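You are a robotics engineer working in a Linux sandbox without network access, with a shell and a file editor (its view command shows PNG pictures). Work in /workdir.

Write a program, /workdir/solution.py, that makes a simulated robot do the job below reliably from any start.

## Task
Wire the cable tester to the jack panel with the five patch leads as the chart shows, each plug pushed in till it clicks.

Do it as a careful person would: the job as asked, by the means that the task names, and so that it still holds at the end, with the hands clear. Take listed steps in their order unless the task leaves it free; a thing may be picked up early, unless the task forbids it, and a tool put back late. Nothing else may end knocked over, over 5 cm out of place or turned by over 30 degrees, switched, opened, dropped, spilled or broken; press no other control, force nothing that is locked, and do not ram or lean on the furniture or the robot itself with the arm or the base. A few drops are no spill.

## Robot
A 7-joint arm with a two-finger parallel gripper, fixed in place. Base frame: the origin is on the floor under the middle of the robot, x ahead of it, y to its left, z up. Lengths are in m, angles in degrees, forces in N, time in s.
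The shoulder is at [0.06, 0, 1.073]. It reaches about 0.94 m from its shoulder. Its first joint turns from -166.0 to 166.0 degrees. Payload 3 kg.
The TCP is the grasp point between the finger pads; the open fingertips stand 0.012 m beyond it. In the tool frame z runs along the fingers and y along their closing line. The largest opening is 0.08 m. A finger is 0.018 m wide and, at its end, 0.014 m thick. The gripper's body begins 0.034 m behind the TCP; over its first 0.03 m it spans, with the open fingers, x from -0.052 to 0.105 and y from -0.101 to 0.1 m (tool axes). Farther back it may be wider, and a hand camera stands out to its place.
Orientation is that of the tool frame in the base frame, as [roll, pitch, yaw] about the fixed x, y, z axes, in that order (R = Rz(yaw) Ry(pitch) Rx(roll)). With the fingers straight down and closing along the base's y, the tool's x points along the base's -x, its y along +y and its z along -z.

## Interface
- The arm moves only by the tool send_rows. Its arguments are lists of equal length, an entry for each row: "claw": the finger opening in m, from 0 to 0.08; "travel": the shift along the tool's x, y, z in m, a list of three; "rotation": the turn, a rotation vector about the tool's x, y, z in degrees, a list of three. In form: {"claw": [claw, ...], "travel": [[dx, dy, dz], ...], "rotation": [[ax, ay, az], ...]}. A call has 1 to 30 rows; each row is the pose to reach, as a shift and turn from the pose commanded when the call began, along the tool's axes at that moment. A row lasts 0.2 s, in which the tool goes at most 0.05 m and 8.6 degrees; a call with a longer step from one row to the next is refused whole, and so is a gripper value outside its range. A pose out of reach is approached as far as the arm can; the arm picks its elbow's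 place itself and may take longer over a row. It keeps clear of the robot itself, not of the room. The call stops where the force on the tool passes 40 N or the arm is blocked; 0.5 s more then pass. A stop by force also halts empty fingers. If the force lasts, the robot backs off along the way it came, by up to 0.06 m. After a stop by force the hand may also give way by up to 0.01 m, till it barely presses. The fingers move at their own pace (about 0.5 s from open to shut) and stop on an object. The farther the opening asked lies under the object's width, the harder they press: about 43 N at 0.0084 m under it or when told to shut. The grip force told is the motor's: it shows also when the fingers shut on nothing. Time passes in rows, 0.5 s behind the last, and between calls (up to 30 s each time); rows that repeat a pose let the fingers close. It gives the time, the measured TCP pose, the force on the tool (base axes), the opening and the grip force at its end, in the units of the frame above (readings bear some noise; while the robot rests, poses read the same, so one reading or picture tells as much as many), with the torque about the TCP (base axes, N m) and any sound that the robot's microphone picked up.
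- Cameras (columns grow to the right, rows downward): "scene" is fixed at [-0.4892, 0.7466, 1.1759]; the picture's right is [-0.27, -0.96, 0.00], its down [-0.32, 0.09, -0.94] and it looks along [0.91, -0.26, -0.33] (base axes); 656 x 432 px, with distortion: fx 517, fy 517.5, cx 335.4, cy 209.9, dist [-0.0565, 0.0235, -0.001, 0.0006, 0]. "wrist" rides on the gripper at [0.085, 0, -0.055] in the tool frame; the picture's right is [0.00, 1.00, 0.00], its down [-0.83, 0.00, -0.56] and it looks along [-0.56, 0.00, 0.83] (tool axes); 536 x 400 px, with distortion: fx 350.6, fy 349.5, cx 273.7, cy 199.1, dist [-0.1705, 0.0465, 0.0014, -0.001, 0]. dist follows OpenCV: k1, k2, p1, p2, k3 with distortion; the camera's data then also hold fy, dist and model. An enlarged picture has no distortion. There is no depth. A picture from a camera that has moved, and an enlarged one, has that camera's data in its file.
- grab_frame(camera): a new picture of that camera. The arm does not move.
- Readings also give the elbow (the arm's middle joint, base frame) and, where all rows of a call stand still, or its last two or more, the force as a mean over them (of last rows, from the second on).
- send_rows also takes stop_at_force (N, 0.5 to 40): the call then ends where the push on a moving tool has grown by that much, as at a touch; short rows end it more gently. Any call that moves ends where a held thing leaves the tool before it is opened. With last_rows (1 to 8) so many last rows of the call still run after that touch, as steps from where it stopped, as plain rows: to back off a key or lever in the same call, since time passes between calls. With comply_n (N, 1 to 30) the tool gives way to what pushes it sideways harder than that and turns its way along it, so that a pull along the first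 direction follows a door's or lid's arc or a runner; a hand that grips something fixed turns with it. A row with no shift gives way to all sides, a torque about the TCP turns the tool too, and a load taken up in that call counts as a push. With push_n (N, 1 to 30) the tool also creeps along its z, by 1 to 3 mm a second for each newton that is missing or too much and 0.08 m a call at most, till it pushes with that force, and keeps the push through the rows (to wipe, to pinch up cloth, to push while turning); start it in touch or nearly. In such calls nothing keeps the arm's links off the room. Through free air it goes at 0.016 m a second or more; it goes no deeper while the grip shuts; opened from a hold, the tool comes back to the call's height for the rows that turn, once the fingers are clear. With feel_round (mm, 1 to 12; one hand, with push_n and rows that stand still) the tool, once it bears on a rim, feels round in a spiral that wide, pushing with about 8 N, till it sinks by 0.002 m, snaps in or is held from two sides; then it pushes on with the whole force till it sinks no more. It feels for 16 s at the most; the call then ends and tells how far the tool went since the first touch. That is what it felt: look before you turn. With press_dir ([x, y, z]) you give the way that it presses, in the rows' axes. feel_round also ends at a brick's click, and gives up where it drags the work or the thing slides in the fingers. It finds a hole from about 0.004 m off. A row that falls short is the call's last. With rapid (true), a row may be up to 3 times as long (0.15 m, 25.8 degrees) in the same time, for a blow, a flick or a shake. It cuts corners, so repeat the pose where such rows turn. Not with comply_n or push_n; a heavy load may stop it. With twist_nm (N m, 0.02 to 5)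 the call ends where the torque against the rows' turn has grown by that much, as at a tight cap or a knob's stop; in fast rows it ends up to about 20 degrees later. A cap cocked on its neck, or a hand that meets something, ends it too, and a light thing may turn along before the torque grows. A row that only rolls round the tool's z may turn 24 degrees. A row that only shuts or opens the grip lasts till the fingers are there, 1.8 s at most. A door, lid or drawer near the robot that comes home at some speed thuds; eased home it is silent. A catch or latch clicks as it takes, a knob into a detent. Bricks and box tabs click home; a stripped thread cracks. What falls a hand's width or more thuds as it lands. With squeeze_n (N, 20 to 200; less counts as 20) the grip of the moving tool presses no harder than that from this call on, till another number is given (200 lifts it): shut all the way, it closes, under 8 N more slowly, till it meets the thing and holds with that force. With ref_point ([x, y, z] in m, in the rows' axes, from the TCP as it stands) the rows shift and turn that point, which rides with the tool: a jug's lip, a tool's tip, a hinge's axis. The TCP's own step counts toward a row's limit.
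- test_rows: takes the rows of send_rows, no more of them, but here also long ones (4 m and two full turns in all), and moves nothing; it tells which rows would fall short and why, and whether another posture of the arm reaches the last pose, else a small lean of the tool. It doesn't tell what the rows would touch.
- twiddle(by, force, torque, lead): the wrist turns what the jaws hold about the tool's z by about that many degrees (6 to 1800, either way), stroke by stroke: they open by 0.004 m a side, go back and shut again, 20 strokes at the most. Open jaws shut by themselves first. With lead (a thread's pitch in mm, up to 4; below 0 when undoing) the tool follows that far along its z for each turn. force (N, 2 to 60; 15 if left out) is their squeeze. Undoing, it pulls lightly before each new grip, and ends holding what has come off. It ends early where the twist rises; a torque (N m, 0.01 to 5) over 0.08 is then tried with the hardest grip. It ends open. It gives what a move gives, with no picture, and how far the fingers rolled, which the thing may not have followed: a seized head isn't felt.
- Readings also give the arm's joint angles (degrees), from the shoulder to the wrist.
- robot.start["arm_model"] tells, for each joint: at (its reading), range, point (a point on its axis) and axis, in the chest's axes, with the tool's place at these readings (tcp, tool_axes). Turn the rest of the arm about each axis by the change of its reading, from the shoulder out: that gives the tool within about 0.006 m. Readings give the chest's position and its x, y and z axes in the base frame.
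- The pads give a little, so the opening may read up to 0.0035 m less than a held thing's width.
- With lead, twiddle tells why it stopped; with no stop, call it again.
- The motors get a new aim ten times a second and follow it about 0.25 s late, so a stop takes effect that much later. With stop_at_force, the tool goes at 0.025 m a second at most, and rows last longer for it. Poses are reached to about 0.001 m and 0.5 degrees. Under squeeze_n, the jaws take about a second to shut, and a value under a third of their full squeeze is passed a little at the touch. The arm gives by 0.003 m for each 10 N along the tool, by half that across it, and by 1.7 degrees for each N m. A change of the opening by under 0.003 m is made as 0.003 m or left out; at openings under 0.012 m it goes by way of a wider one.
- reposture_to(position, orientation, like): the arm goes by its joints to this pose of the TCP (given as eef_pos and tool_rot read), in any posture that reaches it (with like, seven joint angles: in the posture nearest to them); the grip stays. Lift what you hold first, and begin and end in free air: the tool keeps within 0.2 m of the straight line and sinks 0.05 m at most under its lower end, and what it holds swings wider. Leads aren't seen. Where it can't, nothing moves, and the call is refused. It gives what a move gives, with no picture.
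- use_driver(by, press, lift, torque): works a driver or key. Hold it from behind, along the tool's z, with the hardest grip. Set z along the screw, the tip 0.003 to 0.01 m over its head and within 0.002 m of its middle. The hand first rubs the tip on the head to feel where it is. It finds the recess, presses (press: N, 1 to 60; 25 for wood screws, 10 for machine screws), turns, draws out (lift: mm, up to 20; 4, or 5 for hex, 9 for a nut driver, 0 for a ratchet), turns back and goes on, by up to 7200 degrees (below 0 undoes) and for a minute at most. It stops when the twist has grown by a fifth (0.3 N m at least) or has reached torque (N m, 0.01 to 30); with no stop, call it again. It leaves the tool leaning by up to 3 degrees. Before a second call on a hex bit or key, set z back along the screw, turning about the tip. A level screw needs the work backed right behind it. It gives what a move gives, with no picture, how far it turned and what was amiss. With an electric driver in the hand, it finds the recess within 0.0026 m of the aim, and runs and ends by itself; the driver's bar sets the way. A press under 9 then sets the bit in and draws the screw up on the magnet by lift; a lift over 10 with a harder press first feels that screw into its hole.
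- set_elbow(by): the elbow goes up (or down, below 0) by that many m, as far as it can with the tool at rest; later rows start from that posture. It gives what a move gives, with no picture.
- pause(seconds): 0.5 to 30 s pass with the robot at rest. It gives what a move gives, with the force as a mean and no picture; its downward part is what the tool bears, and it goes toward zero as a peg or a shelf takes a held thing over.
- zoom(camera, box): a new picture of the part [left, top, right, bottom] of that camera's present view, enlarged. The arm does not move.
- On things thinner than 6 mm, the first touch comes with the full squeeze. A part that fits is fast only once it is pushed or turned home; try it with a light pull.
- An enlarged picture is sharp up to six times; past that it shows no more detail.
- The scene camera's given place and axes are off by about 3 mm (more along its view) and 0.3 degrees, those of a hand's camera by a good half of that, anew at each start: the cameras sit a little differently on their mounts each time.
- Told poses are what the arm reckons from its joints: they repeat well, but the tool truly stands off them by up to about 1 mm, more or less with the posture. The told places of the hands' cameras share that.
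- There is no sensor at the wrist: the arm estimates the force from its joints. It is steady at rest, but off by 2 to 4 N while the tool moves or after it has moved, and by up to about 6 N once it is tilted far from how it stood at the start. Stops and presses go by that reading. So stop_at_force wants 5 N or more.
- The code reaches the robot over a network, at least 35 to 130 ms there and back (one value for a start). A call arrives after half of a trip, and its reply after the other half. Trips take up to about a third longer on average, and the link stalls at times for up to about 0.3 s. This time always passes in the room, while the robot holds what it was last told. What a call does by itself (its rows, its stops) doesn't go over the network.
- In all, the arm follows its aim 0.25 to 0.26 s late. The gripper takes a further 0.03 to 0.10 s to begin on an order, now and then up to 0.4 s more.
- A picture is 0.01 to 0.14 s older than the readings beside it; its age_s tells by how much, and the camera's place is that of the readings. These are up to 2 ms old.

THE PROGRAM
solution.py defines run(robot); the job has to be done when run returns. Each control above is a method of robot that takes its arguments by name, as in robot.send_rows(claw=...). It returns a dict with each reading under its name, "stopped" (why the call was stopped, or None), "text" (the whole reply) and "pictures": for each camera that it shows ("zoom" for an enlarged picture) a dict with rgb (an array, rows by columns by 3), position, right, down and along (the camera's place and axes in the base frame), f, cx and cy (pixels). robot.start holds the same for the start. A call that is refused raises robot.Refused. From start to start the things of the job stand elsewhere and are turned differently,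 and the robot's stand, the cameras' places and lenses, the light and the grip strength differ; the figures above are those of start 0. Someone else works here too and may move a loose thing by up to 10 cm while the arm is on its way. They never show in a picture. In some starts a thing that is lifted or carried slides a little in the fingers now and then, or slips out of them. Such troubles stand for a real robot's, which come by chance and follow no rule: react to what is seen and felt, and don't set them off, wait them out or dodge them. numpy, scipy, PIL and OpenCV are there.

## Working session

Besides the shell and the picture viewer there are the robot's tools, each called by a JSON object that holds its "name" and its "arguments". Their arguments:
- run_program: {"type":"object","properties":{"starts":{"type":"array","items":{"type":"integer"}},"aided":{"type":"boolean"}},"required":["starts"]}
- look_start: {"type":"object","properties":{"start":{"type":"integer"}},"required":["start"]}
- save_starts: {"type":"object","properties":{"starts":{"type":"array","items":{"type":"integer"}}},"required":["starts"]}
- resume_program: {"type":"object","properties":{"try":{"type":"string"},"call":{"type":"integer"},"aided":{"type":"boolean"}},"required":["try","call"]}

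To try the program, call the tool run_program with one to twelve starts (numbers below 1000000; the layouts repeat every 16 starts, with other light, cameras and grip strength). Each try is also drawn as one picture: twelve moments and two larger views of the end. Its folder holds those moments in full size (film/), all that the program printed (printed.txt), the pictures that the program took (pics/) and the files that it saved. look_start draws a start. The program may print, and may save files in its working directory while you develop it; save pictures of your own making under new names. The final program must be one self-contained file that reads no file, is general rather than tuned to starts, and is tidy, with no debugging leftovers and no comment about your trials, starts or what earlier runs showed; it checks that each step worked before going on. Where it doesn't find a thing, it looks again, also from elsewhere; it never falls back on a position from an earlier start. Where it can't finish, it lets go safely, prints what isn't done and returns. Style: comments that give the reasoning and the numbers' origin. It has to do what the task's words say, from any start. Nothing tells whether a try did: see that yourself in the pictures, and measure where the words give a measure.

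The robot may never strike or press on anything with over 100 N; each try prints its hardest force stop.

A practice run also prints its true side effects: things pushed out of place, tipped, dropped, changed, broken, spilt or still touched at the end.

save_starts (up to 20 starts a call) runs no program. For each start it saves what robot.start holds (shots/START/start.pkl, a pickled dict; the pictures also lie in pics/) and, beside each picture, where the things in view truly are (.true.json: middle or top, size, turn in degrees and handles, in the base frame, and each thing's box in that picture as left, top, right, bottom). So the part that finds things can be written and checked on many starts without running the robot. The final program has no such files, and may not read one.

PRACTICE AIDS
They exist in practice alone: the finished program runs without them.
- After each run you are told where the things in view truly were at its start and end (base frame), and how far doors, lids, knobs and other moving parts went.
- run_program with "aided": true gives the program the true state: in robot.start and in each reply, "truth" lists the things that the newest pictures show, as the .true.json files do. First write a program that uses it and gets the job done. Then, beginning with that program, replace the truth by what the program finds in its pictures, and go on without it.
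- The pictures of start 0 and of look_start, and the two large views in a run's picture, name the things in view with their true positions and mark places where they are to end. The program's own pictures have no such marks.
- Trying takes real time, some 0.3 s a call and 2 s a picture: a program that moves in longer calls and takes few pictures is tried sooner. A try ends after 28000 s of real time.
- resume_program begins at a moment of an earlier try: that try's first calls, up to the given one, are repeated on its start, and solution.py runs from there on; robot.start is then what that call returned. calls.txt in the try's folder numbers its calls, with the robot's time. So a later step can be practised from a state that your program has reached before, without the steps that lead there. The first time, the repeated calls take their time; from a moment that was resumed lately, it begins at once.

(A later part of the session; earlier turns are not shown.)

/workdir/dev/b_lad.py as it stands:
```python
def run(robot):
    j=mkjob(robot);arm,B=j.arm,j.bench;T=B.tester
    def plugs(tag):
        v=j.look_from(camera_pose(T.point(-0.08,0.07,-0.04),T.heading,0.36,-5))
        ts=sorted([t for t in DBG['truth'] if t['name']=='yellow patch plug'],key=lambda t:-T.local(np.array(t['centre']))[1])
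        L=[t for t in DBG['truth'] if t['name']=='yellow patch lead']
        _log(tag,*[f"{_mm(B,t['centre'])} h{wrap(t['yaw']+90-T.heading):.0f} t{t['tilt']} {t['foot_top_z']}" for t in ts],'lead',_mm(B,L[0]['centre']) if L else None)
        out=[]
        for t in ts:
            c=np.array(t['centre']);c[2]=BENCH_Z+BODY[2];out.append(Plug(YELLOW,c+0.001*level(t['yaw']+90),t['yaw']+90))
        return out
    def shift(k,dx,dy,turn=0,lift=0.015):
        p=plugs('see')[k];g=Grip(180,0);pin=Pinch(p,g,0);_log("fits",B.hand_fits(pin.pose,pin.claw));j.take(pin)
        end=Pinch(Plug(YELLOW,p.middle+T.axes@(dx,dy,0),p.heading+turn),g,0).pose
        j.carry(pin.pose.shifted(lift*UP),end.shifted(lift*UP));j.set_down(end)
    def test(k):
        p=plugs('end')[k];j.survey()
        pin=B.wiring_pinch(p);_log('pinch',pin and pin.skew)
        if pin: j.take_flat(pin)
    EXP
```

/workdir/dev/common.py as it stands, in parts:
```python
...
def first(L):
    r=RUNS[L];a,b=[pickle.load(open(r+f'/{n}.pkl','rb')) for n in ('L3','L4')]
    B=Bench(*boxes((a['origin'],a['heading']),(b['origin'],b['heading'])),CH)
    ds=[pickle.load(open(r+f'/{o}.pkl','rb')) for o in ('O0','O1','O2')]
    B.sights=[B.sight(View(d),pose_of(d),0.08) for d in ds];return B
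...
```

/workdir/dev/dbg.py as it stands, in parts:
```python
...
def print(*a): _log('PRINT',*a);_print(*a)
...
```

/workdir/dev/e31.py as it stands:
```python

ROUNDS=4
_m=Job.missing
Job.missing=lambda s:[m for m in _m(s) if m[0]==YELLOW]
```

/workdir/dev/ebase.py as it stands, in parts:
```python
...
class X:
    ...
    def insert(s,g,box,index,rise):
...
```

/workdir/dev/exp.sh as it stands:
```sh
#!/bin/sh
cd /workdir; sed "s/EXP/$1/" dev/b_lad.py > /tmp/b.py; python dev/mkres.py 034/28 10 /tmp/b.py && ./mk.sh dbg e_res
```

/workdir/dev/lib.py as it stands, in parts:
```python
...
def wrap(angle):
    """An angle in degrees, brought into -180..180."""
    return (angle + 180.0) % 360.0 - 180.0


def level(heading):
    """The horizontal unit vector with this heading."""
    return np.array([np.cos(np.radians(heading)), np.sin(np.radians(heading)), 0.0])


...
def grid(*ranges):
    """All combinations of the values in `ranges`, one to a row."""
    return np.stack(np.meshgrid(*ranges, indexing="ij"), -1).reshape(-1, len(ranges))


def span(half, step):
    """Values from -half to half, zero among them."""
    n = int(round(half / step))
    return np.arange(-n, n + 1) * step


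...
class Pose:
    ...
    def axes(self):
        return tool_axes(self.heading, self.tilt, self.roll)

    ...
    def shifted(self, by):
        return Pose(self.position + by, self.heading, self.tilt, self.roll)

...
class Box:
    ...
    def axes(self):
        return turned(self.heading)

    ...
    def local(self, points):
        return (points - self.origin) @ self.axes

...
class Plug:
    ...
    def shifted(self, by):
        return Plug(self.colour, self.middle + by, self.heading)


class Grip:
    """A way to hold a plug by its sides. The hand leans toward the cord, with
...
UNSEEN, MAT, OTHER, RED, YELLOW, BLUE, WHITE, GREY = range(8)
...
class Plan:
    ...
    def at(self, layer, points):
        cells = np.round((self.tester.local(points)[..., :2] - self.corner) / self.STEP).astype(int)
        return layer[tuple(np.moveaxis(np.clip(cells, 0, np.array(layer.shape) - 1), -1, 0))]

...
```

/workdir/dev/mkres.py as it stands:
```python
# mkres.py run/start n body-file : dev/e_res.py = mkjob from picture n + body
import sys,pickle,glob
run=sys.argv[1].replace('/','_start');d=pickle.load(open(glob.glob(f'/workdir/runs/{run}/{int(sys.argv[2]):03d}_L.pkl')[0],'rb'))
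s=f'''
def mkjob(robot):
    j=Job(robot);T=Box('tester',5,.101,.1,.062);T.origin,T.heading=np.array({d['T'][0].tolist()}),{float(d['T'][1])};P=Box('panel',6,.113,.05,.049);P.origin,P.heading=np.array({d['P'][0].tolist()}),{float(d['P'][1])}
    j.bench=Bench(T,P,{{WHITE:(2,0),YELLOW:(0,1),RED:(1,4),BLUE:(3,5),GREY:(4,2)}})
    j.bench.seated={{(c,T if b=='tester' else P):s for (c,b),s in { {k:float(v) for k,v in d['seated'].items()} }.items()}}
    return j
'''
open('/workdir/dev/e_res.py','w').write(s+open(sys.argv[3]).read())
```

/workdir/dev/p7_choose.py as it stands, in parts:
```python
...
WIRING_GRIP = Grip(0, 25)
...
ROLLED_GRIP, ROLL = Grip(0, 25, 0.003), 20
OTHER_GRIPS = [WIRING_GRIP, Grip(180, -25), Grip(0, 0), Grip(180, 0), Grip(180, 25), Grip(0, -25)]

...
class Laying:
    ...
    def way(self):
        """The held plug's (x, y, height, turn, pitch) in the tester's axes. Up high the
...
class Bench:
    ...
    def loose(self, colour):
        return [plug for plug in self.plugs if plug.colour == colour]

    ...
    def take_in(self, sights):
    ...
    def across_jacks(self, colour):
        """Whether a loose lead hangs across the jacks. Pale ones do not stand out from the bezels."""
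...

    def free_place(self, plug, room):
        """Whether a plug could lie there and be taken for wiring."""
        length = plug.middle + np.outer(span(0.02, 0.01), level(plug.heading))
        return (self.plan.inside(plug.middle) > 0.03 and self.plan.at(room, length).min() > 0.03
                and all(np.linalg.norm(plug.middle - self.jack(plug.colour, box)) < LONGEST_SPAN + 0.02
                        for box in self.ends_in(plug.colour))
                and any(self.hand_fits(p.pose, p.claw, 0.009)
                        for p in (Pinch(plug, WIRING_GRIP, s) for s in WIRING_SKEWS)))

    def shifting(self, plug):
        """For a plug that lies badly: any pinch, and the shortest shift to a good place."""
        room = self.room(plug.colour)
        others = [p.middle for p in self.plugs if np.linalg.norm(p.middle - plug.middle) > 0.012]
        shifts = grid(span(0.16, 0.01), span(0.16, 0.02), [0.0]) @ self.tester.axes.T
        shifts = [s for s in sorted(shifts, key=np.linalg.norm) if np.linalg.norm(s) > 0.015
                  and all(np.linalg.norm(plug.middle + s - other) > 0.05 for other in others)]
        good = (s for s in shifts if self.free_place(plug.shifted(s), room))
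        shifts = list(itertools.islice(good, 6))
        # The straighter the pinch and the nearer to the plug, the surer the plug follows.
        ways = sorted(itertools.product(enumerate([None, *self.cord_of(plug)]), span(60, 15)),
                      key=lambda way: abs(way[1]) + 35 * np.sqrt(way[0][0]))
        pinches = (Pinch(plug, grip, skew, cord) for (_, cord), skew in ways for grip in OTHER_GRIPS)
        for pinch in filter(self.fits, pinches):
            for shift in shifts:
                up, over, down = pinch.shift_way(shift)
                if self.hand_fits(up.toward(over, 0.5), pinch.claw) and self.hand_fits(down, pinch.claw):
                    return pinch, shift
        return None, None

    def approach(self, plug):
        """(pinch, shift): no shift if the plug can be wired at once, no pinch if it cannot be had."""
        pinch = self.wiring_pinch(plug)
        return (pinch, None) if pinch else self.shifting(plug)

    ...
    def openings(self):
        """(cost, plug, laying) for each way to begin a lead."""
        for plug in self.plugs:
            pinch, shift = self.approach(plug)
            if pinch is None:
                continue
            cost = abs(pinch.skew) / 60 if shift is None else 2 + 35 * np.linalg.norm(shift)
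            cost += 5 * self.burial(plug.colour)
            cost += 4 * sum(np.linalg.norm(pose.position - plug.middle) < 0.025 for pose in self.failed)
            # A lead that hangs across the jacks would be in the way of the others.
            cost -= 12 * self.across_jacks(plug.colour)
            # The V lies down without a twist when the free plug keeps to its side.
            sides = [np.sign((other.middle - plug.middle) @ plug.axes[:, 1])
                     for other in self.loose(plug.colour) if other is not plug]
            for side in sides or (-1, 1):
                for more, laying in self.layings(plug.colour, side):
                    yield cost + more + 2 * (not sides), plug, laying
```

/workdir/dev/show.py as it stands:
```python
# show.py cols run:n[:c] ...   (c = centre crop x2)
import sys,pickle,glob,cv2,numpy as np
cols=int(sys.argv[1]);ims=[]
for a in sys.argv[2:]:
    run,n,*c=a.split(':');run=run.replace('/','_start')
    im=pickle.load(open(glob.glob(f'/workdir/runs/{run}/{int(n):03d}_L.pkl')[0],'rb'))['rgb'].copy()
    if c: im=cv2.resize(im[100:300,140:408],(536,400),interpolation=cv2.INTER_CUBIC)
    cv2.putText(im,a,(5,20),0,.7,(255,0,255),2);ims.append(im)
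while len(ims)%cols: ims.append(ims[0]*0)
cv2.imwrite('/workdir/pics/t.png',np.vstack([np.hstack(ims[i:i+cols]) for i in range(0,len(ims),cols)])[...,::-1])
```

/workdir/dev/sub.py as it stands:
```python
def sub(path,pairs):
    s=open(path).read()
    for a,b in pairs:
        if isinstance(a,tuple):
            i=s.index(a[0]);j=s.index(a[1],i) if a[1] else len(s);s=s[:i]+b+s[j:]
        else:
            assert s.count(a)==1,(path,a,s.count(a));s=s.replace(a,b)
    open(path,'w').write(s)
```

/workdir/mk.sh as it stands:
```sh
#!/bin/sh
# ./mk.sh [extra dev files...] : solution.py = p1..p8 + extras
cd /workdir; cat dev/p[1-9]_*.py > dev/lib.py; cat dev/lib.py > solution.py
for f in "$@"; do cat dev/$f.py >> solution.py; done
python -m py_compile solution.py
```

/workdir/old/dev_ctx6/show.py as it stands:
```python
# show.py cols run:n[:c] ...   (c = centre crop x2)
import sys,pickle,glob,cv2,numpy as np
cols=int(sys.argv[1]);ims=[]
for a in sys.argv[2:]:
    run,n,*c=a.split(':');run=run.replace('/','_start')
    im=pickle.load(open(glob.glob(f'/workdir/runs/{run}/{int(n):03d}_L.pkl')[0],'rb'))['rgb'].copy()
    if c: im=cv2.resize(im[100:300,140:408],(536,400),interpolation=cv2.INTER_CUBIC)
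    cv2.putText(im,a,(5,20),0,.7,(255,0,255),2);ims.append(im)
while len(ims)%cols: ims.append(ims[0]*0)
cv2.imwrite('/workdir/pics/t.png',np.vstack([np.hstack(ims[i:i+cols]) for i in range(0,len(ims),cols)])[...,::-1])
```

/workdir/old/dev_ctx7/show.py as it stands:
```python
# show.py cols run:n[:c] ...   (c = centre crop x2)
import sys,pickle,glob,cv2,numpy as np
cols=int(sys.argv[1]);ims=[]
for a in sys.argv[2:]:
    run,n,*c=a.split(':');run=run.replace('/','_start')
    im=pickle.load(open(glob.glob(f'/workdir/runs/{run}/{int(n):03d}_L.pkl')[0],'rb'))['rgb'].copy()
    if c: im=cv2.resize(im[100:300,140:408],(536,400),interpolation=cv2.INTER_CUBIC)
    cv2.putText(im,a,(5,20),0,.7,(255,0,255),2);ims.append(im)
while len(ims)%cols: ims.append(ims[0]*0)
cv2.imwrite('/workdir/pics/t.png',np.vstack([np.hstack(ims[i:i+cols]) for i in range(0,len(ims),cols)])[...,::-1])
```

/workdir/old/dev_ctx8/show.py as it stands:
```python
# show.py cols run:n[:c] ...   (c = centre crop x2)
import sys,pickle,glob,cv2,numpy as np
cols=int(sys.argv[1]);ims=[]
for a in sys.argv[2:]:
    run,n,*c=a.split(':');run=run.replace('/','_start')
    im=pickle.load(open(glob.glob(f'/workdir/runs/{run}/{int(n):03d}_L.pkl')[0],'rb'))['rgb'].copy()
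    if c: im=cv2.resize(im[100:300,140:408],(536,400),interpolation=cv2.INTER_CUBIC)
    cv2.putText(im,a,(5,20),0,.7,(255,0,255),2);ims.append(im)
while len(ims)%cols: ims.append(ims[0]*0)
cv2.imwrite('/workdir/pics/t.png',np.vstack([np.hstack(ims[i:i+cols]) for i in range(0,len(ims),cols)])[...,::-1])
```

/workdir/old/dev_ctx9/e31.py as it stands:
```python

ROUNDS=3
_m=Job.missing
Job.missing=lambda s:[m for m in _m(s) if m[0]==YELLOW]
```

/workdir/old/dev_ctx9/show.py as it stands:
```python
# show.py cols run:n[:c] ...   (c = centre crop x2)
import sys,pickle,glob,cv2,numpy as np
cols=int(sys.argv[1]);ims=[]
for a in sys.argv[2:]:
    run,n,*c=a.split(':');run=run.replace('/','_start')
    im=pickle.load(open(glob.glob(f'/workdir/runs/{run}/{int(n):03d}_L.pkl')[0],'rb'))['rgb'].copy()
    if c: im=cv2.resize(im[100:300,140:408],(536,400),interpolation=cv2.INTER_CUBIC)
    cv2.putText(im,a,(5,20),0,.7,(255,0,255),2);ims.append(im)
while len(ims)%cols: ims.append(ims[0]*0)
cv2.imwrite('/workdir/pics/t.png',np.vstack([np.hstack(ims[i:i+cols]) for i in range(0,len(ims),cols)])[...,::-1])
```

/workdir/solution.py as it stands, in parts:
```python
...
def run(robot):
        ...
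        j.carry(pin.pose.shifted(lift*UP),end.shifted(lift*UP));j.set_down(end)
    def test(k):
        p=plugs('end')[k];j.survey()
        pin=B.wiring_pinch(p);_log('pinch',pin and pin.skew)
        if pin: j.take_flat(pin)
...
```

{"name": "resume_program", "arguments": {"try": "034_start28", "call": 23, "aided": true}}

```text
start 28: the program ran to its end; ended at 82 s after 32 calls; force stops 0; side effects: lt yellow lead a is still touched; picture: runs/041_start28/film.png
truly, at the start (base frame, m): red patch lead middle [0.264, 0.462, 0.743]; red patch plug middle [0.171, 0.367, 0.746], turned 124.0 degrees; red patch plug middle [0.14, 0.413, 0.746], turned 123.0 degrees; yellow patch lead middle [0.37, 0.394, 0.811]; yellow patch plug middle [0.341, 0.312, 0.747], turned 133.0 degrees; yellow patch plug middle [0.303, 0.353, 0.748], turned 133.0 degrees; white patch lead middle [0.396, 0.23, 0.743]; white patch plug middle [0.512, 0.156, 0.746], turned -154.0 degrees; white patch plug middle [0.462, 0.131, 0.746], turned -154.0 degrees; blue patch lead middle [0.724, 0.062, 0.743]; blue patch plug middle [0.657, -0.051, 0.746], turned 141.0 degrees; blue patch plug middle [0.614, -0.016, 0.746], turned 141.0 degrees; grey patch lead middle [0.848, -0.069, 0.743]; grey patch plug middle [0.748, -0.158, 0.746], turned 120.0 degrees; grey patch plug middle [0.721, -0.109, 0.746], turned 120.0 degrees
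truly, at the end (base frame, m): red patch lead middle [0.264, 0.462, 0.743]; red patch plug middle [0.171, 0.367, 0.746], turned 124.0 degrees; red patch plug middle [0.14, 0.413, 0.746], turned 123.0 degrees; yellow patch lead middle [0.355, 0.361, 0.804]; yellow patch plug middle [0.289, 0.262, 0.749], turned 105.0 degrees; yellow patch plug middle [0.304, 0.352, 0.749], turned 135.0 degrees; white patch lead middle [0.416, 0.203, 0.743]; white patch plug middle [0.494, 0.107, 0.746], turned -148.0 degrees; blue patch lead middle [0.724, 0.062, 0.743]; blue patch plug middle [0.657, -0.051, 0.746], turned 141.0 degrees; blue patch plug middle [0.614, -0.016, 0.746], turned 141.0 degrees; grey patch lead middle [0.848, -0.069, 0.743]; grey patch plug middle [0.748, -0.158, 0.746], turned 120.0 degrees; grey patch plug middle [0.721, -0.109, 0.746], turned 120.0 degrees
```

```bash
cd /workdir && cat runs/041_start28/log.txt | cut -c1-230; python dev/show.py 3 041/28:3 041/28:5 041/28:7
```

```text
[30s #2 c3] see [-65, 94, -35] h178 t95 [0.739, 0.756] [-67, 38, -36] h178 t90 [0.74, 0.753] lead [12, 75, 28]
[30s #2 c3] fits True
[30s #2 c3]  take yellow 180 0 skew 0  twist -5
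[40s #2 c10]   w 0.0137 F 39.4 dz -0.4 [55,23,-4,149,11,9,-3]
[41s #2 c11]  set down [-134, 38, -26]
[48s #3 c17] end [-65, 93, -34] h180 t99 [0.738, 0.759] [-136, 40, -34] h180 t100 [0.738, 0.76] lead [-8, 72, 17]
[59s #6 c24] survey 3 seated  | r[-149,197]h167 r[-138,251]h167 y[-66,94]h176 y[-135,41]h176 b[-108,-385]h-174 b[-103,-440]h-172 w[-110,-173]h-109 w[-58,-190]h-109 g[-112,-581]h165 g[-96,-527]h165
[59s #6 c24] pinch -30
[59s #6 c24]  take yellow 0 25 skew -30  twist 147
[82s #6 c31]   w 0.0137 F 38.8 dz -0.2 [32,21,12,147,14,34,-164]
```

```bash
cd /workdir; cat dev/t_open.py dev/common.py
```

```text
exec(open('/workdir/dev/common.py').read())
from multiprocessing import Pool
def one(L):
    B=first(L);B.take_in(B.sights);out=[];t=time.time()
    while True:
        o=min(B.openings(),key=lambda c:c[0],default=None)
        if o is None: break
        c,p,l=o;k=B.approach(p)[0]
        out.append(f"{NAMES[p.colour][0]}{l.box.name[0].upper()}{int(l.side):+d} c{c:.0f}"+('' if B.wiring_pinch(p) else f" SH{k.grip.facing},{k.grip.lean},{k.skew:.0f}{',cord%.0f'%(1000*np.linalg.norm(k.point-p.middle)) if k.on_cord else ''}"))
        B.plugs=[q for q in B.plugs if q.colour!=p.colour]
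        B.plan.leads[ndimage.binary_dilation(B.plan.leads==p.colour,iterations=1)]=0
        for b in B.boxes: B.seated[p.colour,b]=1
    return f"{L} ({time.time()-t:.0f}s) "+'; '.join(out)
print('\n'.join(Pool(8).map(one,range(16))))
import sys,pickle,glob,time,os;sys.path.insert(0,'/workdir/dev')
from lib import *
np.set_printoptions(linewidth=200,suppress=True,precision=3)
RUNS=sorted(glob.glob('/workdir/runs/009*')+glob.glob('/workdir/runs/01[01]*'),key=lambda r:int(r.split('start')[1])%16)
CH={WHITE:(2,0),YELLOW:(0,1),RED:(1,4),BLUE:(3,5),GREY:(4,2)}
def pose_of(d):
    h,ro,dip=Rotation.from_matrix(d['axes']@np.diag([-1.,1,-1])).as_euler('ZXY',degrees=True);return Pose(d['tcp'],h,-dip,ro)
def boxes(t,p):
    T=Box('tester',5,.101,.1,.062);T.origin,T.heading=t;P=Box('panel',6,.113,.05,.049);P.origin,P.heading=p;return T,P
def first(L):
    r=RUNS[L];a,b=[pickle.load(open(r+f'/{n}.pkl','rb')) for n in ('L3','L4')]
    B=Bench(*boxes((a['origin'],a['heading']),(b['origin'],b['heading'])),CH)
    ds=[pickle.load(open(r+f'/{o}.pkl','rb')) for o in ('O0','O1','O2')]
    B.sights=[B.sight(View(d),pose_of(d),0.08) for d in ds];return B
def load(run,ns):
    ds=[pickle.load(open(glob.glob(f'/workdir/runs/{run}/{n:03d}_L.pkl')[0],'rb')) for n in ns]
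    B=Bench(*boxes(ds[0]['T'],ds[0]['P']),CH)
    B.seated={(c,B.tester if b=='tester' else B.panel):s for (c,b),s in ds[-1]['seated'].items()}
    return B,[B.sight(View(d),pose_of(d),d['width']) for d in ds],ds
PAL=np.array([(0,0,0),(20,90,60),(90,60,90),(255,0,0),(255,255,0),(0,80,255),(255,255,255),(140,140,140)],np.uint8)
```

```bash
cd /workdir && cat > /tmp/ed.py <<'EOF'
import sys;sys.path.insert(0,'/workdir/dev')
from sub import sub
sub('/workdir/dev/p7_choose.py',[
("OTHER_GRIPS = [WIRING_GRIP, Grip(180, -25), Grip(0, 0), Grip(180, 0), Grip(180, 25), Grip(0, -25)]",
"# For shifting, an upright hand suits the arm best; near the base a leaning one runs the wrist into its limit.\nSHIFT_GRIPS = [Grip(0, 0), Grip(180, 0), Grip(180, -25), WIRING_GRIP, Grip(180, 25), Grip(0, -25)]"),
("for grip in OTHER_GRIPS)","for grip in SHIFT_GRIPS)"),
])
EOF
python /tmp/ed.py; ./mk.sh; cd dev; cat > /tmp/t.py <<'EOF'
exec(open('/workdir/dev/common.py').read())
for L in (12,1,0,11):
    B=first(L);B.take_in(B.sights)
    for p in B.loose(YELLOW):
        k,s=B.approach(p)
        print(L,np.round(B.tester.local(p.middle)*1000),round(wrap(p.heading-B.tester.heading)),B.across_jacks(YELLOW),k and (k.grip.facing,k.grip.lean,k.skew,k.on_cord),None if s is None else np.round(s@B.tester.axes*1000),[round(c,1) for c,q,l in sorted(B.openings(),key=lambda c:c[0]) if q is p][:1])
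EOF
python /tmp/t.py; python t_open.py | cut -c1-200
```

```text
12 [-68.  37. -37.] 178 True (180, 0, np.int64(15), False) [-70.  40.   0.] [np.float64(7.1)]
12 [-65.  93. -37.] 176 True (180, 0, np.int64(0), False) [-80.   0.   0.] [np.float64(3.2)]
1 [-75.  38. -38.] 167 True (180, 0, np.int64(0), False) [-70.   0.   0.] [np.float64(-1.6)]
1 [-66.  92. -38.] 167 True (180, 0, np.int64(0), False) [-80. -20.   0.] [np.float64(-6.2)]
0 [-128.   83.  -37.] 169 True (0, 0, np.int64(0), False) [-20.  -0.   0.] [np.float64(1.2)]
0 [-136.   27.  -37.] 173 True None None []
11 [-126.  111.  -37.] -148 False (0, 0, np.int64(-15), False) [-20.   0.   0.] [np.float64(8.1)]
11 [-90.  76. -37.] -150 False (180, 0, np.int64(0), False) [-60. -20.   0.] [np.float64(15.4)]
0 (10s) yP+1 c1 SH0,0,0; wP+1 c0; gP+1 c0; bP+1 c0; rP+1 c0
1 (11s) yP+1 c-6 SH180,0,0; wP+1 c1; gP+1 c0; rT-1 c0; bP+1 c0
2 (25s) wT-1 c3; gT-1 c1; bT-1 c3 SH180,0,0; yP+1 c4 SH180,0,0; rP+1 c0
3 (13s) wP+1 c0; yP+1 c0; gP+1 c0; rT-1 c1; bT-1 c3 SH180,0,0
4 (14s) yT+1 c-1; wT-1 c4 SH180,-25,-60; gP+1 c0; rT-1 c0; bT-1 c3 SH180,0,0
5 (21s) wP+1 c0; gT-1 c0; rP+1 c0; bT-1 c3 SH180,0,0; yP+1 c3 SH0,0,0
6 (24s) wP+1 c4 SH180,-25,-45; gP+1 c0; rT-1 c2; bT-1 c3 SH0,0,0; yP+1 c3 SH0,0,0
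7 (18s) wP+1 c1; gP+1 c0; rP+1 c0; bT-1 c0; yP+1 c0
8 (12s) wT+1 c3; bP+1 c0; yT-1 c0; gT-1 c3 SH180,0,0,cord36; rP+1 c0
9 (20s) wP+1 c0; gP+1 c0; yP+1 c4 SH180,-25,0; rP+1 c4; bT-1 c4 SH180,0,0
10 (17s) wT-1 c2; gT-1 c1; yT-1 c4 SH180,0,0; rP+1 c0; bT-1 c4 SH180,0,0
11 (15s) wT+1 c2; gP+1 c1; yP+1 c3 SH0,0,0; bP+1 c3 SH180,0,0; rP+1 c0
12 (11s) yP+1 c3 SH180,0,0; wP+1 c2; gP+1 c0; rT-1 c0; bT-1 c0
13 (9s) wP+1 c0; bP+1 c1; rT-1 c0; gP+1 c3 SH0,0,0; yP+1 c3 SH0,0,0,cord48
14 (13s) yP+1 c0; gP+1 c1; wP+1 c3 SH180,-25,-45; rT-1 c0; bT-1 c4 SH0,0,0
15 (12s) wP+1 c4 SH180,-25,-15; gP+1 c0; bP+1 c4 SH180,0,0; rT-1 c0; yP+1 c5 SH180,-25,0
```

```bash
cd /workdir && dev/exp.sh "shift(1,-.07,0.04,0,0.06);test(0);arm.look()"; sed -i 's/^    def test(k):/    def test(k):\n        k=int(np.argmin([T.local(p.middle)[0] for p in plugs("x")]))/' solution.py
```

```text
(no output)
```

{"name": "resume_program", "arguments": {"try": "034_start28", "call": 23, "aided": true}}

```text
start 28: the program ran to its end; ended at 66 s after 25 calls; force stops 0; side effects: none; picture: runs/042_start28/film.png
truly, at the start (base frame, m): red patch lead middle [0.264, 0.462, 0.743]; red patch plug middle [0.171, 0.367, 0.746], turned 124.0 degrees; red patch plug middle [0.14, 0.413, 0.746], turned 123.0 degrees; yellow patch lead middle [0.37, 0.394, 0.811]; yellow patch plug middle [0.341, 0.312, 0.747], turned 133.0 degrees; yellow patch plug middle [0.303, 0.353, 0.748], turned 133.0 degrees; white patch lead middle [0.396, 0.23, 0.743]; white patch plug middle [0.512, 0.156, 0.746], turned -154.0 degrees; white patch plug middle [0.462, 0.131, 0.746], turned -154.0 degrees; blue patch lead middle [0.724, 0.062, 0.743]; blue patch plug middle [0.657, -0.051, 0.746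], turned 141.0 degrees; blue patch plug middle [0.614, -0.016, 0.746], turned 141.0 degrees; grey patch lead middle [0.848, -0.069, 0.743]; grey patch plug middle [0.748, -0.158, 0.746], turned 120.0 degrees; grey patch plug middle [0.721, -0.109, 0.746], turned 120.0 degrees
truly, at the end (base frame, m): red patch lead middle [0.264, 0.462, 0.743]; red patch plug middle [0.171, 0.367, 0.746], turned 124.0 degrees; red patch plug middle [0.14, 0.413, 0.746], turned 123.0 degrees; yellow patch lead middle [0.28, 0.426, 0.759]; yellow patch plug middle [0.261, 0.296, 0.749], turned 46.0 degrees; yellow patch plug middle [0.294, 0.357, 0.749], turned 38.0 degrees; white patch lead middle [0.396, 0.23, 0.743]; white patch plug middle [0.512, 0.156, 0.746], turned -154.0 degrees; white patch plug middle [0.462, 0.131, 0.746], turned -154.0 degrees; blue patch lead middle [0.724, 0.062, 0.743]; blue patch plug middle [0.657, -0.051, 0.746], turned 141.0 degrees; blue patch plug middle [0.614, -0.016, 0.746], turned 141.0 degrees; grey patch lead middle [0.848, -0.069, 0.743]; grey patch plug middle [0.748, -0.158, 0.746], turned 120.0 degrees; grey patch plug middle [0.721, -0.109, 0.746], turned 120.0 degrees
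```

```bash
cd /workdir && cat runs/042_start28/log.txt | cut -c1-230; python dev/show.py 2 042/28:3 041/28:3
```

```text
[30s #2 c3] see [-65, 94, -35] h178 t95 [0.739, 0.756] [-67, 38, -36] h178 t90 [0.74, 0.753] lead [12, 75, 28]
[30s #2 c3] fits True
[30s #2 c3]  take yellow 180 0 skew 0  twist -5
[38s #2 c8]   w 0.0137 F 38.8 dz 0.4 [55,23,-4,149,11,9,-2]
[40s #2 c9]  set down [-134, 78, -26]
[46s #3 c15] x [-68, 103, -34] h83 t82 [0.738, 0.76] [-135, 83, -34] h91 t83 [0.738, 0.759] lead [-29, 162, -24]
[47s #4 c17] end [-68, 103, -34] h83 t82 [0.738, 0.76] [-135, 83, -34] h91 t83 [0.738, 0.759] lead [-29, 162, -24]
[56s #7 c24] survey 3 seated  | r[-149,197]h167 r[-137,252]h167 y[-135,82]h180 y[-68,102]h174 b[-108,-385]h-174 b[-102,-441]h-174 w[-111,-173]h-109 w[-58,-190]h-107 g[-97,-527]h165 g[-113,-581]h165
[56s #7 c24] pinch None
```

View /workdir/pics/t.png

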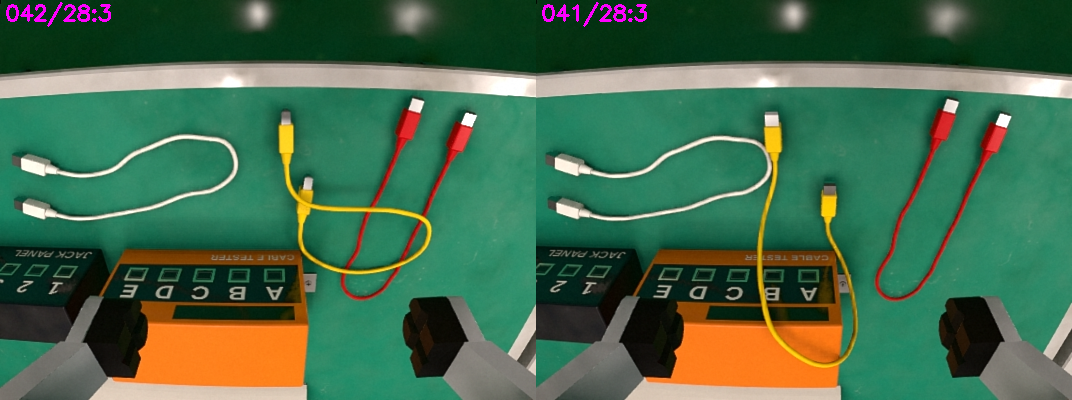

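```bash
cd /workdir && cat > /tmp/ed.py <<'EOF'
import sys;sys.path.insert(0,'/workdir/dev')
from sub import sub
sub('/workdir/dev/p7_choose.py',[
("    def free_place(self, plug, room):","    def free_place(self, plug, room, gap=0.03):"),
("self.plan.at(room, length).min() > 0.03","self.plan.at(room, length).min() >= gap"),
(("    def shifting(self, plug):","        # The straighter the pinch"),'''    def good_shifts(self, plug):
        """Shifts to places where a plug could be taken for wiring, the shortest first."""
        shifts, gap = grid(span(0.16, 0.01), span(0.16, 0.02), [0.0]) @ self.tester.axes.T, 0.03
        if self.across_jacks(plug.colour):
            # A lead that leans on a box topples, plugs and all, unless it is drawn straight out.
            shifts, gap = np.outer(np.arange(0.02, 0.12, 0.01), level(plug.heading)), 0.0
        room = self.room(plug.colour)
        others = [p.middle for p in self.plugs if np.linalg.norm(p.middle - plug.middle) > 0.012]
        return (s for s in sorted(shifts, key=np.linalg.norm) if np.linalg.norm(s) > 0.015
                and all(np.linalg.norm(plug.middle + s - other) > 0.05 for other in others)
                and self.free_place(plug.shifted(s), room, gap))

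    def shifting(self, plug):
        """For a plug that lies badly: any pinch, and the shortest shift to a good place."""
        shifts = list(itertools.islice(self.good_shifts(plug), 6))
'''),
("""            # A lead that hangs across the jacks would be in the way of the others.
            cost -= 12 * self.across_jacks(plug.colour)
""","""            if self.across_jacks(plug.colour):
                # It would be in the others' way. Drawn by the plug that is nearer to
                # the panel, it stays leaning on the box and does not slip off its end.
                inner = min(self.loose(plug.colour), key=lambda p: np.linalg.norm(p.middle - self.panel.origin))
                cost -= 12 + 4 * (plug is inner)
"""),
])
EOF
python /tmp/ed.py; ./mk.sh; cd dev; python /tmp/t.py; cd ..; ./mk.sh dbg e31; python dev/brief.py 028/65 yellow | cut -c1-200; grep -m1 "set down" runs/028_start65/log.txt
```

```text
12 [-68.  37. -37.] 178 True (180, 0, np.int64(15), False) [-70.   2.   0.] [np.float64(2.7)]
12 [-65.  93. -37.] 176 True (180, 0, np.int64(0), False) [-80.   5.   0.] [np.float64(3.2)]
1 [-75.  38. -38.] 167 True (180, 0, np.int64(0), False) [-68.  16.   0.] [np.float64(-5.6)]
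1 [-66.  92. -38.] 167 True None None []
0 [-128.   83.  -37.] 169 True (0, 0, np.int64(0), False) [-20.   4.   0.] [np.float64(1.2)]
0 [-136.   27.  -37.] 173 True None None []
11 [-126.  111.  -37.] -148 False (0, 0, np.int64(-15), False) [-20.   0.   0.] [np.float64(8.1)]
11 [-90.  76. -37.] -150 False (180, 0, np.int64(0), False) [-60. -20.   0.] [np.float64(15.4)]
c22  y[-76,37]h167 y[-66,90]h165 > #10 t90 top13 180,-25,0,tw-40 w13.9 sd
c45  y[-144,68]h180 y[-77,37]h167 > #14 t90 top14 0,25,0,tw153 w13.6 LP1/0.25 ih[-1.5,0.,0.3],t90,y1 pT25.2
c78  yP y[-73,22]h96 > #19 t90 top13 0,25,-60,tw14 w13.3 sd
c100  yP y[-117,40]h86 > #23 t90 top14 0,25,0,tw61 w13.6 ih[,1.1,-0.4,0.9],t89,y1 pT23.8
[52s #10 c33]  set down [-138, 70, -27]
```

```bash
cd /workdir && sed -i 's/cost -= 12 + 4 \* (plug is inner)/cost -= 12 + 8 * (plug is inner)/' dev/p7_choose.py && sed -i 's/^ROUNDS=4/ROUNDS=8/' dev/e31.py && ./mk.sh dbg e31
```

```text
(no output)
```

{"name": "run_program", "arguments": {"starts": [28,44,17,16], "aided": true}}

```text
start 28: the program ran to its end; ended at 648 s after 280 calls; force stops 0; side effects: none; picture: runs/043_start28/film.png
truly, at the start (base frame, m): red patch lead middle [0.264, 0.462, 0.743]; red patch plug middle [0.171, 0.367, 0.746], turned 124.0 degrees; red patch plug middle [0.14, 0.413, 0.746], turned 123.0 degrees; yellow patch lead middle [0.37, 0.394, 0.811]; yellow patch plug middle [0.341, 0.312, 0.747], turned 133.0 degrees; yellow patch plug middle [0.303, 0.353, 0.748], turned 133.0 degrees; white patch lead middle [0.396, 0.23, 0.743]; white patch plug middle [0.512, 0.156, 0.746], turned -154.0 degrees; white patch plug middle [0.462, 0.131, 0.746], turned -154.0 degrees; blue patch lead middle [0.724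, 0.062, 0.743]; blue patch plug middle [0.657, -0.051, 0.746], turned 141.0 degrees; blue patch plug middle [0.614, -0.016, 0.746], turned 141.0 degrees; grey patch lead middle [0.848, -0.069, 0.743]; grey patch plug middle [0.748, -0.158, 0.746], turned 120.0 degrees; grey patch plug middle [0.721, -0.109, 0.746], turned 120.0 degrees
truly, at the end (base frame, m): red patch lead middle [0.265, 0.458, 0.743]; red patch plug middle [0.169, 0.367, 0.746], turned 123.0 degrees; red patch plug middle [0.139, 0.412, 0.746], turned 118.0 degrees; yellow patch lead middle [0.143, 0.332, 0.659]; yellow patch plug middle [0.215, 0.469, 0.75], turned -33.0 degrees; white patch lead middle [0.394, 0.17, 0.761]; white patch plug middle [0.407, 0.325, 0.785], turned -45.0 degrees; white patch plug middle [0.516, 0.216, 0.785], turned -46.0 degrees; blue patch lead middle [0.465, 0.124, 0.763]; blue patch plug middle [0.433, 0.299, 0.785], turned -45.0 degrees; blue patch plug middle [0.643, 0.089, 0.785], turned -45.0 degrees; grey patch lead middle [0.848, -0.069, 0.743]; grey patch plug middle [0.748, -0.158, 0.746], turned 120.0 degrees; grey patch plug middle [0.721, -0.109, 0.746], turned 120.0 degrees
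Trying again, as the fingers did not get down beside the yellow plug.
Trying again, as the arm fell short of the tester.
Not done: the yellow lead is not in the tester.
Not done: the yellow lead is not in the panel.

start 44: the program ran to its end; ended at 425 s after 204 calls; force stops 0; side effects: none; picture: runs/043_start44/film.png
truly, at the start (base frame, m): red patch lead middle [0.264, 0.462, 0.743]; red patch plug middle [0.171, 0.367, 0.746], turned 124.0 degrees; red patch plug middle [0.14, 0.413, 0.746], turned 123.0 degrees; yellow patch lead middle [0.37, 0.394, 0.811]; yellow patch plug middle [0.341, 0.312, 0.747], turned 133.0 degrees; yellow patch plug middle [0.303, 0.353, 0.748], turned 133.0 degrees; white patch lead middle [0.396, 0.23, 0.743]; white patch plug middle [0.512, 0.156, 0.746], turned -154.0 degrees; white patch plug middle [0.462, 0.131, 0.746], turned -154.0 degrees; blue patch lead middle [0.724, 0.062, 0.743]; blue patch plug middle [0.657, -0.051, 0.746], turned 141.0 degrees; blue patch plug middle [0.614, -0.016, 0.746], turned 141.0 degrees; grey patch lead middle [0.848, -0.069, 0.743]; grey patch plug middle [0.748, -0.158, 0.746], turned 120.0 degrees; grey patch plug middle [0.721, -0.109, 0.746], turned 120.0 degrees
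truly, at the end (base frame, m): red patch lead middle [0.264, 0.462, 0.743]; red patch plug middle [0.171, 0.367, 0.746], turned 124.0 degrees; red patch plug middle [0.14, 0.413, 0.746], turned 124.0 degrees; yellow patch lead middle [0.215, 0.294, 0.749]; yellow patch plug middle [0.356, 0.376, 0.785], turned -45.0 degrees; yellow patch plug middle [0.119, 0.424, 0.751], turned -153.0 degrees; white patch lead middle [0.397, 0.225, 0.743]; white patch plug middle [0.513, 0.155, 0.746], turned -153.0 degrees; white patch plug middle [0.468, 0.129, 0.746], turned -153.0 degrees; blue patch lead middle [0.724, 0.062, 0.743]; blue patch plug middle [0.657, -0.051, 0.746], turned 141.0 degrees; blue patch plug middle [0.614, -0.016, 0.746], turned 141.0 degrees; grey patch lead middle [0.848, -0.069, 0.743]; grey patch plug middle [0.748, -0.158, 0.746], turned 120.0 degrees; grey patch plug middle [0.721, -0.109, 0.746], turned 120.0 degrees; wiring chart middle [0.729, 0.515, 0.873], turned -48.0 degrees
Trying again, as the fingers did not get down beside the yellow plug.
Trying again, as the yellow plug lies on its side.
Trying again, as the yellow plug lies on its side.
Not done: the yellow lead is not in the panel.

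start 17: the program ran to its end; ended at 477 s after 242 calls; force stops 0; side effects: none; picture: runs/043_start17/film.png
truly, at the start (base frame, m): red patch lead middle [0.203, 0.663, 0.743]; red patch plug middle [0.15, 0.541, 0.746], turned 145.0 degrees; red patch plug middle [0.104, 0.573, 0.746], turned 145.0 degrees; yellow patch lead middle [0.352, 0.525, 0.766]; yellow patch plug middle [0.263, 0.517, 0.746], turned 122.0 degrees; yellow patch plug middle [0.233, 0.564, 0.746], turned 122.0 degrees; white patch lead middle [0.355, 0.359, 0.743]; white patch plug middle [0.476, 0.304, 0.746], turned -126.0 degrees; white patch plug middle [0.443, 0.259, 0.746], turned -126.0 degrees; blue patch lead middle [0.639, 0.265, 0.743]; blue patch plug middle [0.587, 0.151, 0.746], turned 156.0 degrees; blue patch plug middle [0.536, 0.174, 0.746], turned 156.0 degrees; grey patch lead middle [0.817, 0.199, 0.743]; grey patch plug middle [0.755, 0.081, 0.746], turned 140.0 degrees; grey patch plug middle [0.712, 0.117, 0.746], turned 140.0 degrees
truly, at the end (base frame, m): red patch lead middle [0.203, 0.663, 0.743]; red patch plug middle [0.15, 0.541, 0.746], turned 145.0 degrees; red patch plug middle [0.104, 0.573, 0.746], turned 145.0 degrees; yellow patch lead middle [0.326, 0.501, 0.754]; yellow patch plug middle [0.202, 0.481, 0.747], turned 116.0 degrees; yellow patch plug middle [0.229, 0.57, 0.748], turned 110.0 degrees; white patch lead middle [0.313, 0.407, 0.757]; white patch plug middle [0.445, 0.428, 0.785], turned -46.0 degrees; white patch plug middle [0.336, 0.537, 0.785], turned -45.0 degrees; blue patch lead middle [0.392, 0.338, 0.763]; blue patch plug middle [0.362, 0.511, 0.785], turned -44.0 degrees; blue patch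 plug middle [0.572, 0.301, 0.785], turned -46.0 degrees; grey patch lead middle [0.354, 0.345, 0.761]; grey patch plug middle [0.387, 0.486, 0.785], turned -45.0 degrees; grey patch plug middle [0.496, 0.377, 0.785], turned -45.0 degrees; wiring chart middle [0.646, 0.741, 0.873], turned -27.0 degrees
Trying again, as the arm fell short of the panel.
Not done: the yellow lead is not in the tester.
Not done: the yellow lead is not in the panel.

start 16: the program ran to its end; ended at 234 s after 123 calls; force stops 0; side effects: none; picture: runs/043_start16/film.png
truly, at the start (base frame, m): red patch lead middle [0.281, 0.787, 0.743]; red patch plug middle [0.161, 0.729, 0.746], turned 104.0 degrees; red patch plug middle [0.148, 0.784, 0.746], turned 104.0 degrees; yellow patch lead middle [0.3, 0.542, 0.796]; yellow patch plug middle [0.229, 0.469, 0.747], turned 127.0 degrees; yellow patch plug middle [0.195, 0.514, 0.747], turned 127.0 degrees; white patch lead middle [0.272, 0.456, 0.743]; white patch plug middle [0.353, 0.428, 0.746], turned -118.0 degrees; white patch plug middle [0.327, 0.378, 0.746], turned -118.0 degrees; blue patch lead middle [0.58, 0.277, 0.744]; blue patch plug middle [0.523, 0.228, 0.746], turned 172.0 degrees; blue patch plug middle [0.468, 0.235, 0.746], turned 172.0 degrees; grey patch lead middle [0.681, 0.231, 0.743]; grey patch plug middle [0.635, 0.121, 0.746], turned 165.0 degrees; grey patch plug middle [0.581, 0.136, 0.746], turned 165.0 degrees
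truly, at the end (base frame, m): red patch lead middle [0.281, 0.787, 0.743]; red patch plug middle [0.161, 0.729, 0.746], turned 104.0 degrees; red patch plug middle [0.148, 0.784, 0.746], turned 104.0 degrees; yellow patch lead middle [0.301, 0.42, 0.759]; yellow patch plug middle [0.285, 0.588, 0.786], turned -45.0 degrees; yellow patch plug middle [0.47, 0.403, 0.785], turned -45.0 degrees; white patch lead middle [0.271, 0.459, 0.743]; white patch plug middle [0.353, 0.428, 0.746], turned -118.0 degrees; white patch plug middle [0.328, 0.378, 0.746], turned -119.0 degrees; blue patch lead middle [0.58, 0.277, 0.744]; blue patch plug middle [0.523, 0.228, 0.746], turned 172.0 degrees; blue patch plug middle [0.468, 0.235, 0.746], turned 172.0 degrees; grey patch lead middle [0.681, 0.231, 0.743]; grey patch plug middle [0.635, 0.121, 0.746], turned 165.0 degrees; grey patch plug middle [0.581, 0.136, 0.746], turned 165.0 degrees
All five leads are wired as the chart shows.
```

```bash
cd /workdir && for s in 28 44 17 16; do echo "== $s"; python dev/brief.py 043/$s yellow | cut -c1-240; done
```

```text
== 28
c23  y[-64,92]h-178 y[-67,37]h178 > #10 t90 top13 180,-25,0,tw-5 !fingers did not get down be
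c42  y[-64,92]h-178 y[-68,37]h178 > #14 t90 top13 180,0,15,tw10 w13.7 sd
c64  y[-68,94]h174 y[-147,49]h176 > #18 t100 top20 0,25,-15,tw158 w13.7 LT-1/0.34 ih[-0.1,-0.1,2.8],t106,y0 pF19.1 ih[-2.5,0.6,2.3],t101,y0 pF19.7 short  short  short  LK-1/0.14 [  0. 270.] 150 short  short  short  sd !arm fell short of tes
== 44
c23  y[-66,38]h178 y[-64,95]h176 > #10 t90 top13 180,-25,0,tw-5 !fingers did not get down be short 
c43  y[-62,93]h-178 y[-66,38]h178 > #14 t90 top13 180,0,15,tw10 w13.8 sd
c65  y[-144,49]h176 y[-66,91]h-176 > #18 t100 top20 0,25,-15,tw156 w14.0 LT-1/0.34 ih[0.,0.8,2.9],t98,y0 pT26.7 short 
c96  yT y[-123,-236]h-118 > #23 t77 top27 0,25,15,tw-65 w13.0 ! lies on its side.
c119  yT y[-135,-232]h-122 > UNPLUG HEARD  LP1 0.28 ih[1.1,0.9,0.7],t92,y0 pT23.3
c143  yP y[-147,1]h51 > #31 t90 top21 0,0,0,cord,tw66 w3.2 sd
c163  yP y[-167,27]h45 > #35 t90 top15 0,25,0,tw44 w12.5 ! lies on its side. short 
== 17
c21  y[-77,37]h167 y[-66,90]h165 > #10 t90 top13 180,0,0,tw-38 w13.7 sd
== 16
c21  y[-128,84]h171 y[-137,28]h173 > #10 t92 top14 0,25,30,tw174 w13.7 LP1/0.28 ih[-2.9,1.1,0.5],t90,y1 pT27.1
c52  yP y[-75,88]h86 > #15 t90 top18 180,-25,30,tw-96 w13.7 sd
c74  yP y[-88,89]h96 > #19 t91 top19 180,-25,15,tw-98 w13.8 sd
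c96  yP y[-107,92]h99 > #23 t90 top19 0,25,-15,tw56 w13.8 ih[-2.5,0.2,2.3],t89,y1 pT27.1
```

```bash
cd /workdir && sed -n '9,36p' runs/043_start28/log.txt | cut -c1-200; echo; grep -v "close\|in hand" runs/043_start17/log.txt | cut -c1-200 | head -32
```

```text
[90s #14 c52]  set down [-145, 41, -25]
[107s #17 c64] survey 3 seated  | r[-149,197]h167 r[-138,251]h167 y[-68,94]h174 y[-147,49]h176 b[-108,-386]h-174 b[-102,-441]h-174 w[-111,-175]h-109 w[-58,-192]h-107 g[-97,-528]h165 g[-112,-582]h165
[124s #18 c68]  close yellow sc 0.89 moved [0.5 0.6] err [ 1.8 -0.  -2.5] -2 size [0.014, 0.013, 0.051] tilt 100 [0.738, 0.76]
[124s #18 c68]  take yellow 0 25 skew -15  twist 158
[134s #18 c76]   w 0.0137 F 39.1 dz -0.4 [43,21,4,147,12,37,-172]
[134s #18 c76]  lay tester -1.0 0.34
[154s #19 c84]   in hand [-0.1 -0.1  2.8] tilt 106 yaw 0 w 0.0137
[154s #19 c85] STOPPED send_rows ['push_n', 'feel_round', 'press_dir'] stopped in row 3: it sank and bears again, or is held from two sides; the commanded pose is now the measured one [-1.1, 1.5, 0.2]
[165s #19 c85]   push 30 4 False [19.1  0.4 -5. ] [40,27,20,151,34,-25,-23] it sank and bears again, or is held from two sides; 
[167s #20 c89]   in hand [-2.5  0.6  2.3] tilt 101 yaw 0 w 0.0137
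[175s #20 c90]   push 30 7 False [19.7  0.3 -3.2] [42,26,18,151,35,-23,-23] it sank and bears again, or is held from two sides; 
[176s #20 c92]   short [ 3.  2. -0.] 0 [58,27,-2,158,9,-33,3]
[177s #20 c93]   short [ 2.  1. -1.] 0 [68,27,-13,158,0,-32,12]
[178s #20 c94]   short [ 2.  1. -1.] 0 [68,27,-13,158,0,-32,12]
[178s #20 c94]  lay K -1.0 0.14 [  0. 270.] 150
[182s #20 c95]   short [  0.   1. 252.] 0 [164,31,-113,142,35,56,-19]
[182s #20 c96]   short [-97. 244. 249.] 201 [164,31,-114,142,34,57,-22]
[182s #20 c97] REFUSED reposture_to it found no way there; nothing moved
[186s #20 c100]   short [ -96.  164. -167.] 141 [164,32,-113,140,35,58,-26]
[186s #20 c100]  set down [6, 267, -27]
[197s #20 c104] PRINT Trying again, as the arm fell short of the tester.
[210s #23 c113] survey 3 seated  | r[-149,196]h167 r[-138,251]h167 y[-116,-144]h-67 y[6,274]h73 b[-108,-386]h-174 b[-103,-441]h-172 w[-58,-192]h-107 w[-100,-176]h-101 g[-98,-527]h165 g[-112,-581]h165
[222s #24 c116]  close white sc 0.82 moved [0.4 0.6] err [-1.1 -1.   0.5] 1 size [0.014, 0.013, 0.051] tilt 90 [0.74, 0.753]
[222s #24 c116]  take white 0 25 skew 45  twist -30
[232s #24 c123]   w 0.0137 F 39.1 dz -0.6 [-51,47,58,146,-121,45,119]
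[234s #24 c124]  set down [-124, -214, -26]
[286s #30 c144]   short [-2. -2.  6.] 0 [40,2,32,121,-2,63,1]
[289s #31 c147] survey 7 seated  | r[-139,251]h161 r[-150,198]h167 y[-45,239]h11 b[-108,-386]h-174 b[-102,-442]h-172 w[-60,-193]h-56 w[-119,-221]h-54 g[-97,-528]h165 g[-111,-582]h165

[24s #9 c21] survey 3 seated  | r[-140,134]h-171 r[-150,189]h-171 y[-77,37]h167 y[-66,90]h165 b[-126,-398]h-159 b[-107,-450]h-159 w[-78,-262]h-81 w[-132,-271]h-79 g[-41,-563]h-174 g[-37,-618]h-174
[38s #10 c24]  take yellow 180 0 skew 0  twist -38
[47s #10 c31]   w 0.0137 F 38.2 dz -0.1 [72,34,-3,123,4,23,35]
[49s #10 c32]  set down [-142, 55, -26]
[64s #13 c43] survey 3 seated  | r[-140,134]h-171 r[-150,189]h-171 y[-146,54]h163 y[-63,95]h148 b[-125,-398]h-159 b[-107,-450]h-159 w[-132,-272]h-79 w[-77,-263]h-81 g[-41,-563]h-174 g[-36,-619]h-174
[78s #14 c46]  take white 0 25 skew 0  twist -71
[88s #14 c53]   w 0.0137 F 37.5 dz 0.4 [87,36,-43,145,-15,5,102]
[88s #14 c53]  lay tester 1.0 0.25
[110s #15 c64] STOPPED send_rows ['push_n', 'feel_round', 'press_dir'] stopped in row 3: it sank and bears again, or is held from two sides; the commanded pose is now the measured one [-1.2, -1.3, 3.0
[114s #15 c64]   push 30 4 True [22.7  0.3  1.4] [78,33,-15,129,-13,-2,35] 
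[127s #18 c73] survey 3 seated wT  | r[-141,134]h-171 r[-151,189]h-171 y[-145,54]h163 y[-64,95]h148 b[-126,-398]h-159 b[-106,-451]h-159 w[-104,237]h60 g[-36,-618]h-174 g[-41,-563]h-176
[145s #19 c77]  take white 0 25 skew 0  twist 17
[154s #19 c83]   w 0.0137 F 38.2 dz 0.8 [73,43,15,119,20,-5,-41]
[168s #20 c89]   push 30 4 False [14.6  0.7  2.3] [52,30,0,136,18,-11,-12] it sank and bears again, or is held from two sides; 
[175s #21 c94]   push 30 7 True [21.4  0.1  0.1] [51,31,1,136,18,-12,-11] 
[189s #24 c104] survey 3 seated wT wP  | r[-141,134]h-171 r[-150,189]h-171 y[-145,54]h163 y[-63,96]h146 b[-106,-450]h-159 b[-126,-398]h-159 g[-35,-619]h-174 g[-40,-563]h-174
[207s #25 c109]  take blue 0 25 skew 30  twist -100
[217s #25 c116]   w 0.0137 F 37.8 dz 0.3 [65,48,-42,120,12,33,104]
[217s #25 c116]  lay tester -1.0 0.28
[247s #26 c126]   push 30 4 True [25.   0.6  0.6] [74,33,-15,131,-9,-5,28] 
[261s #29 c135] survey 3 seated wT wP bT  | r[-140,134]h-171 r[-150,189]h-171 y[-145,54]h163 y[-62,98]h144 b[-145,-252]h-51 g[-35,-618]h-174 g[-41,-563]h-176
[273s #30 c138]  take blue 0 25 skew 0  twist -43
[284s #30 c145]   w 0.0137 F 37.8 dz 0.4 [-91,-38,135,152,-19,-15,79]
[287s #30 c146]   short [ 63. -17. -14.] 14 [-137,-12,165,149,-36,-6,35]
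[288s #30 c147]   short [ 69.  -6. -76.] 13 [-135,-14,163,148,-37,-8,35]
[289s #30 c148]   short [ 65.  -4. -69.] 12 [-138,-15,163,145,-51,-8,46]
[290s #30 c149]   short [ 58.  -3. -62.] 11 [-141,-17,164,144,-52,-9,45]
[290s #30 c149] PRINT Trying again, as the arm fell short of the panel.
[291s #30 c150]  set down [-87, -299, -27]
[300s #30 c156]   short [-2. -2.  8.] 0 [-90,-24,106,128,-119,-32,120]
[301s #30 c157]   short [  64. -133.   95.] -19 [-90,-24,105,128,-119,-32,119]
[314s #33 c164] survey 3 seated wT wP bT  | r[-141,134]h-171 r[-150,189]h-171 y[-145,54]h163 y[-62,99]h142 b[-80,-302]h-45 g[-36,-619]h-174 g[-41,-563]h-174
```

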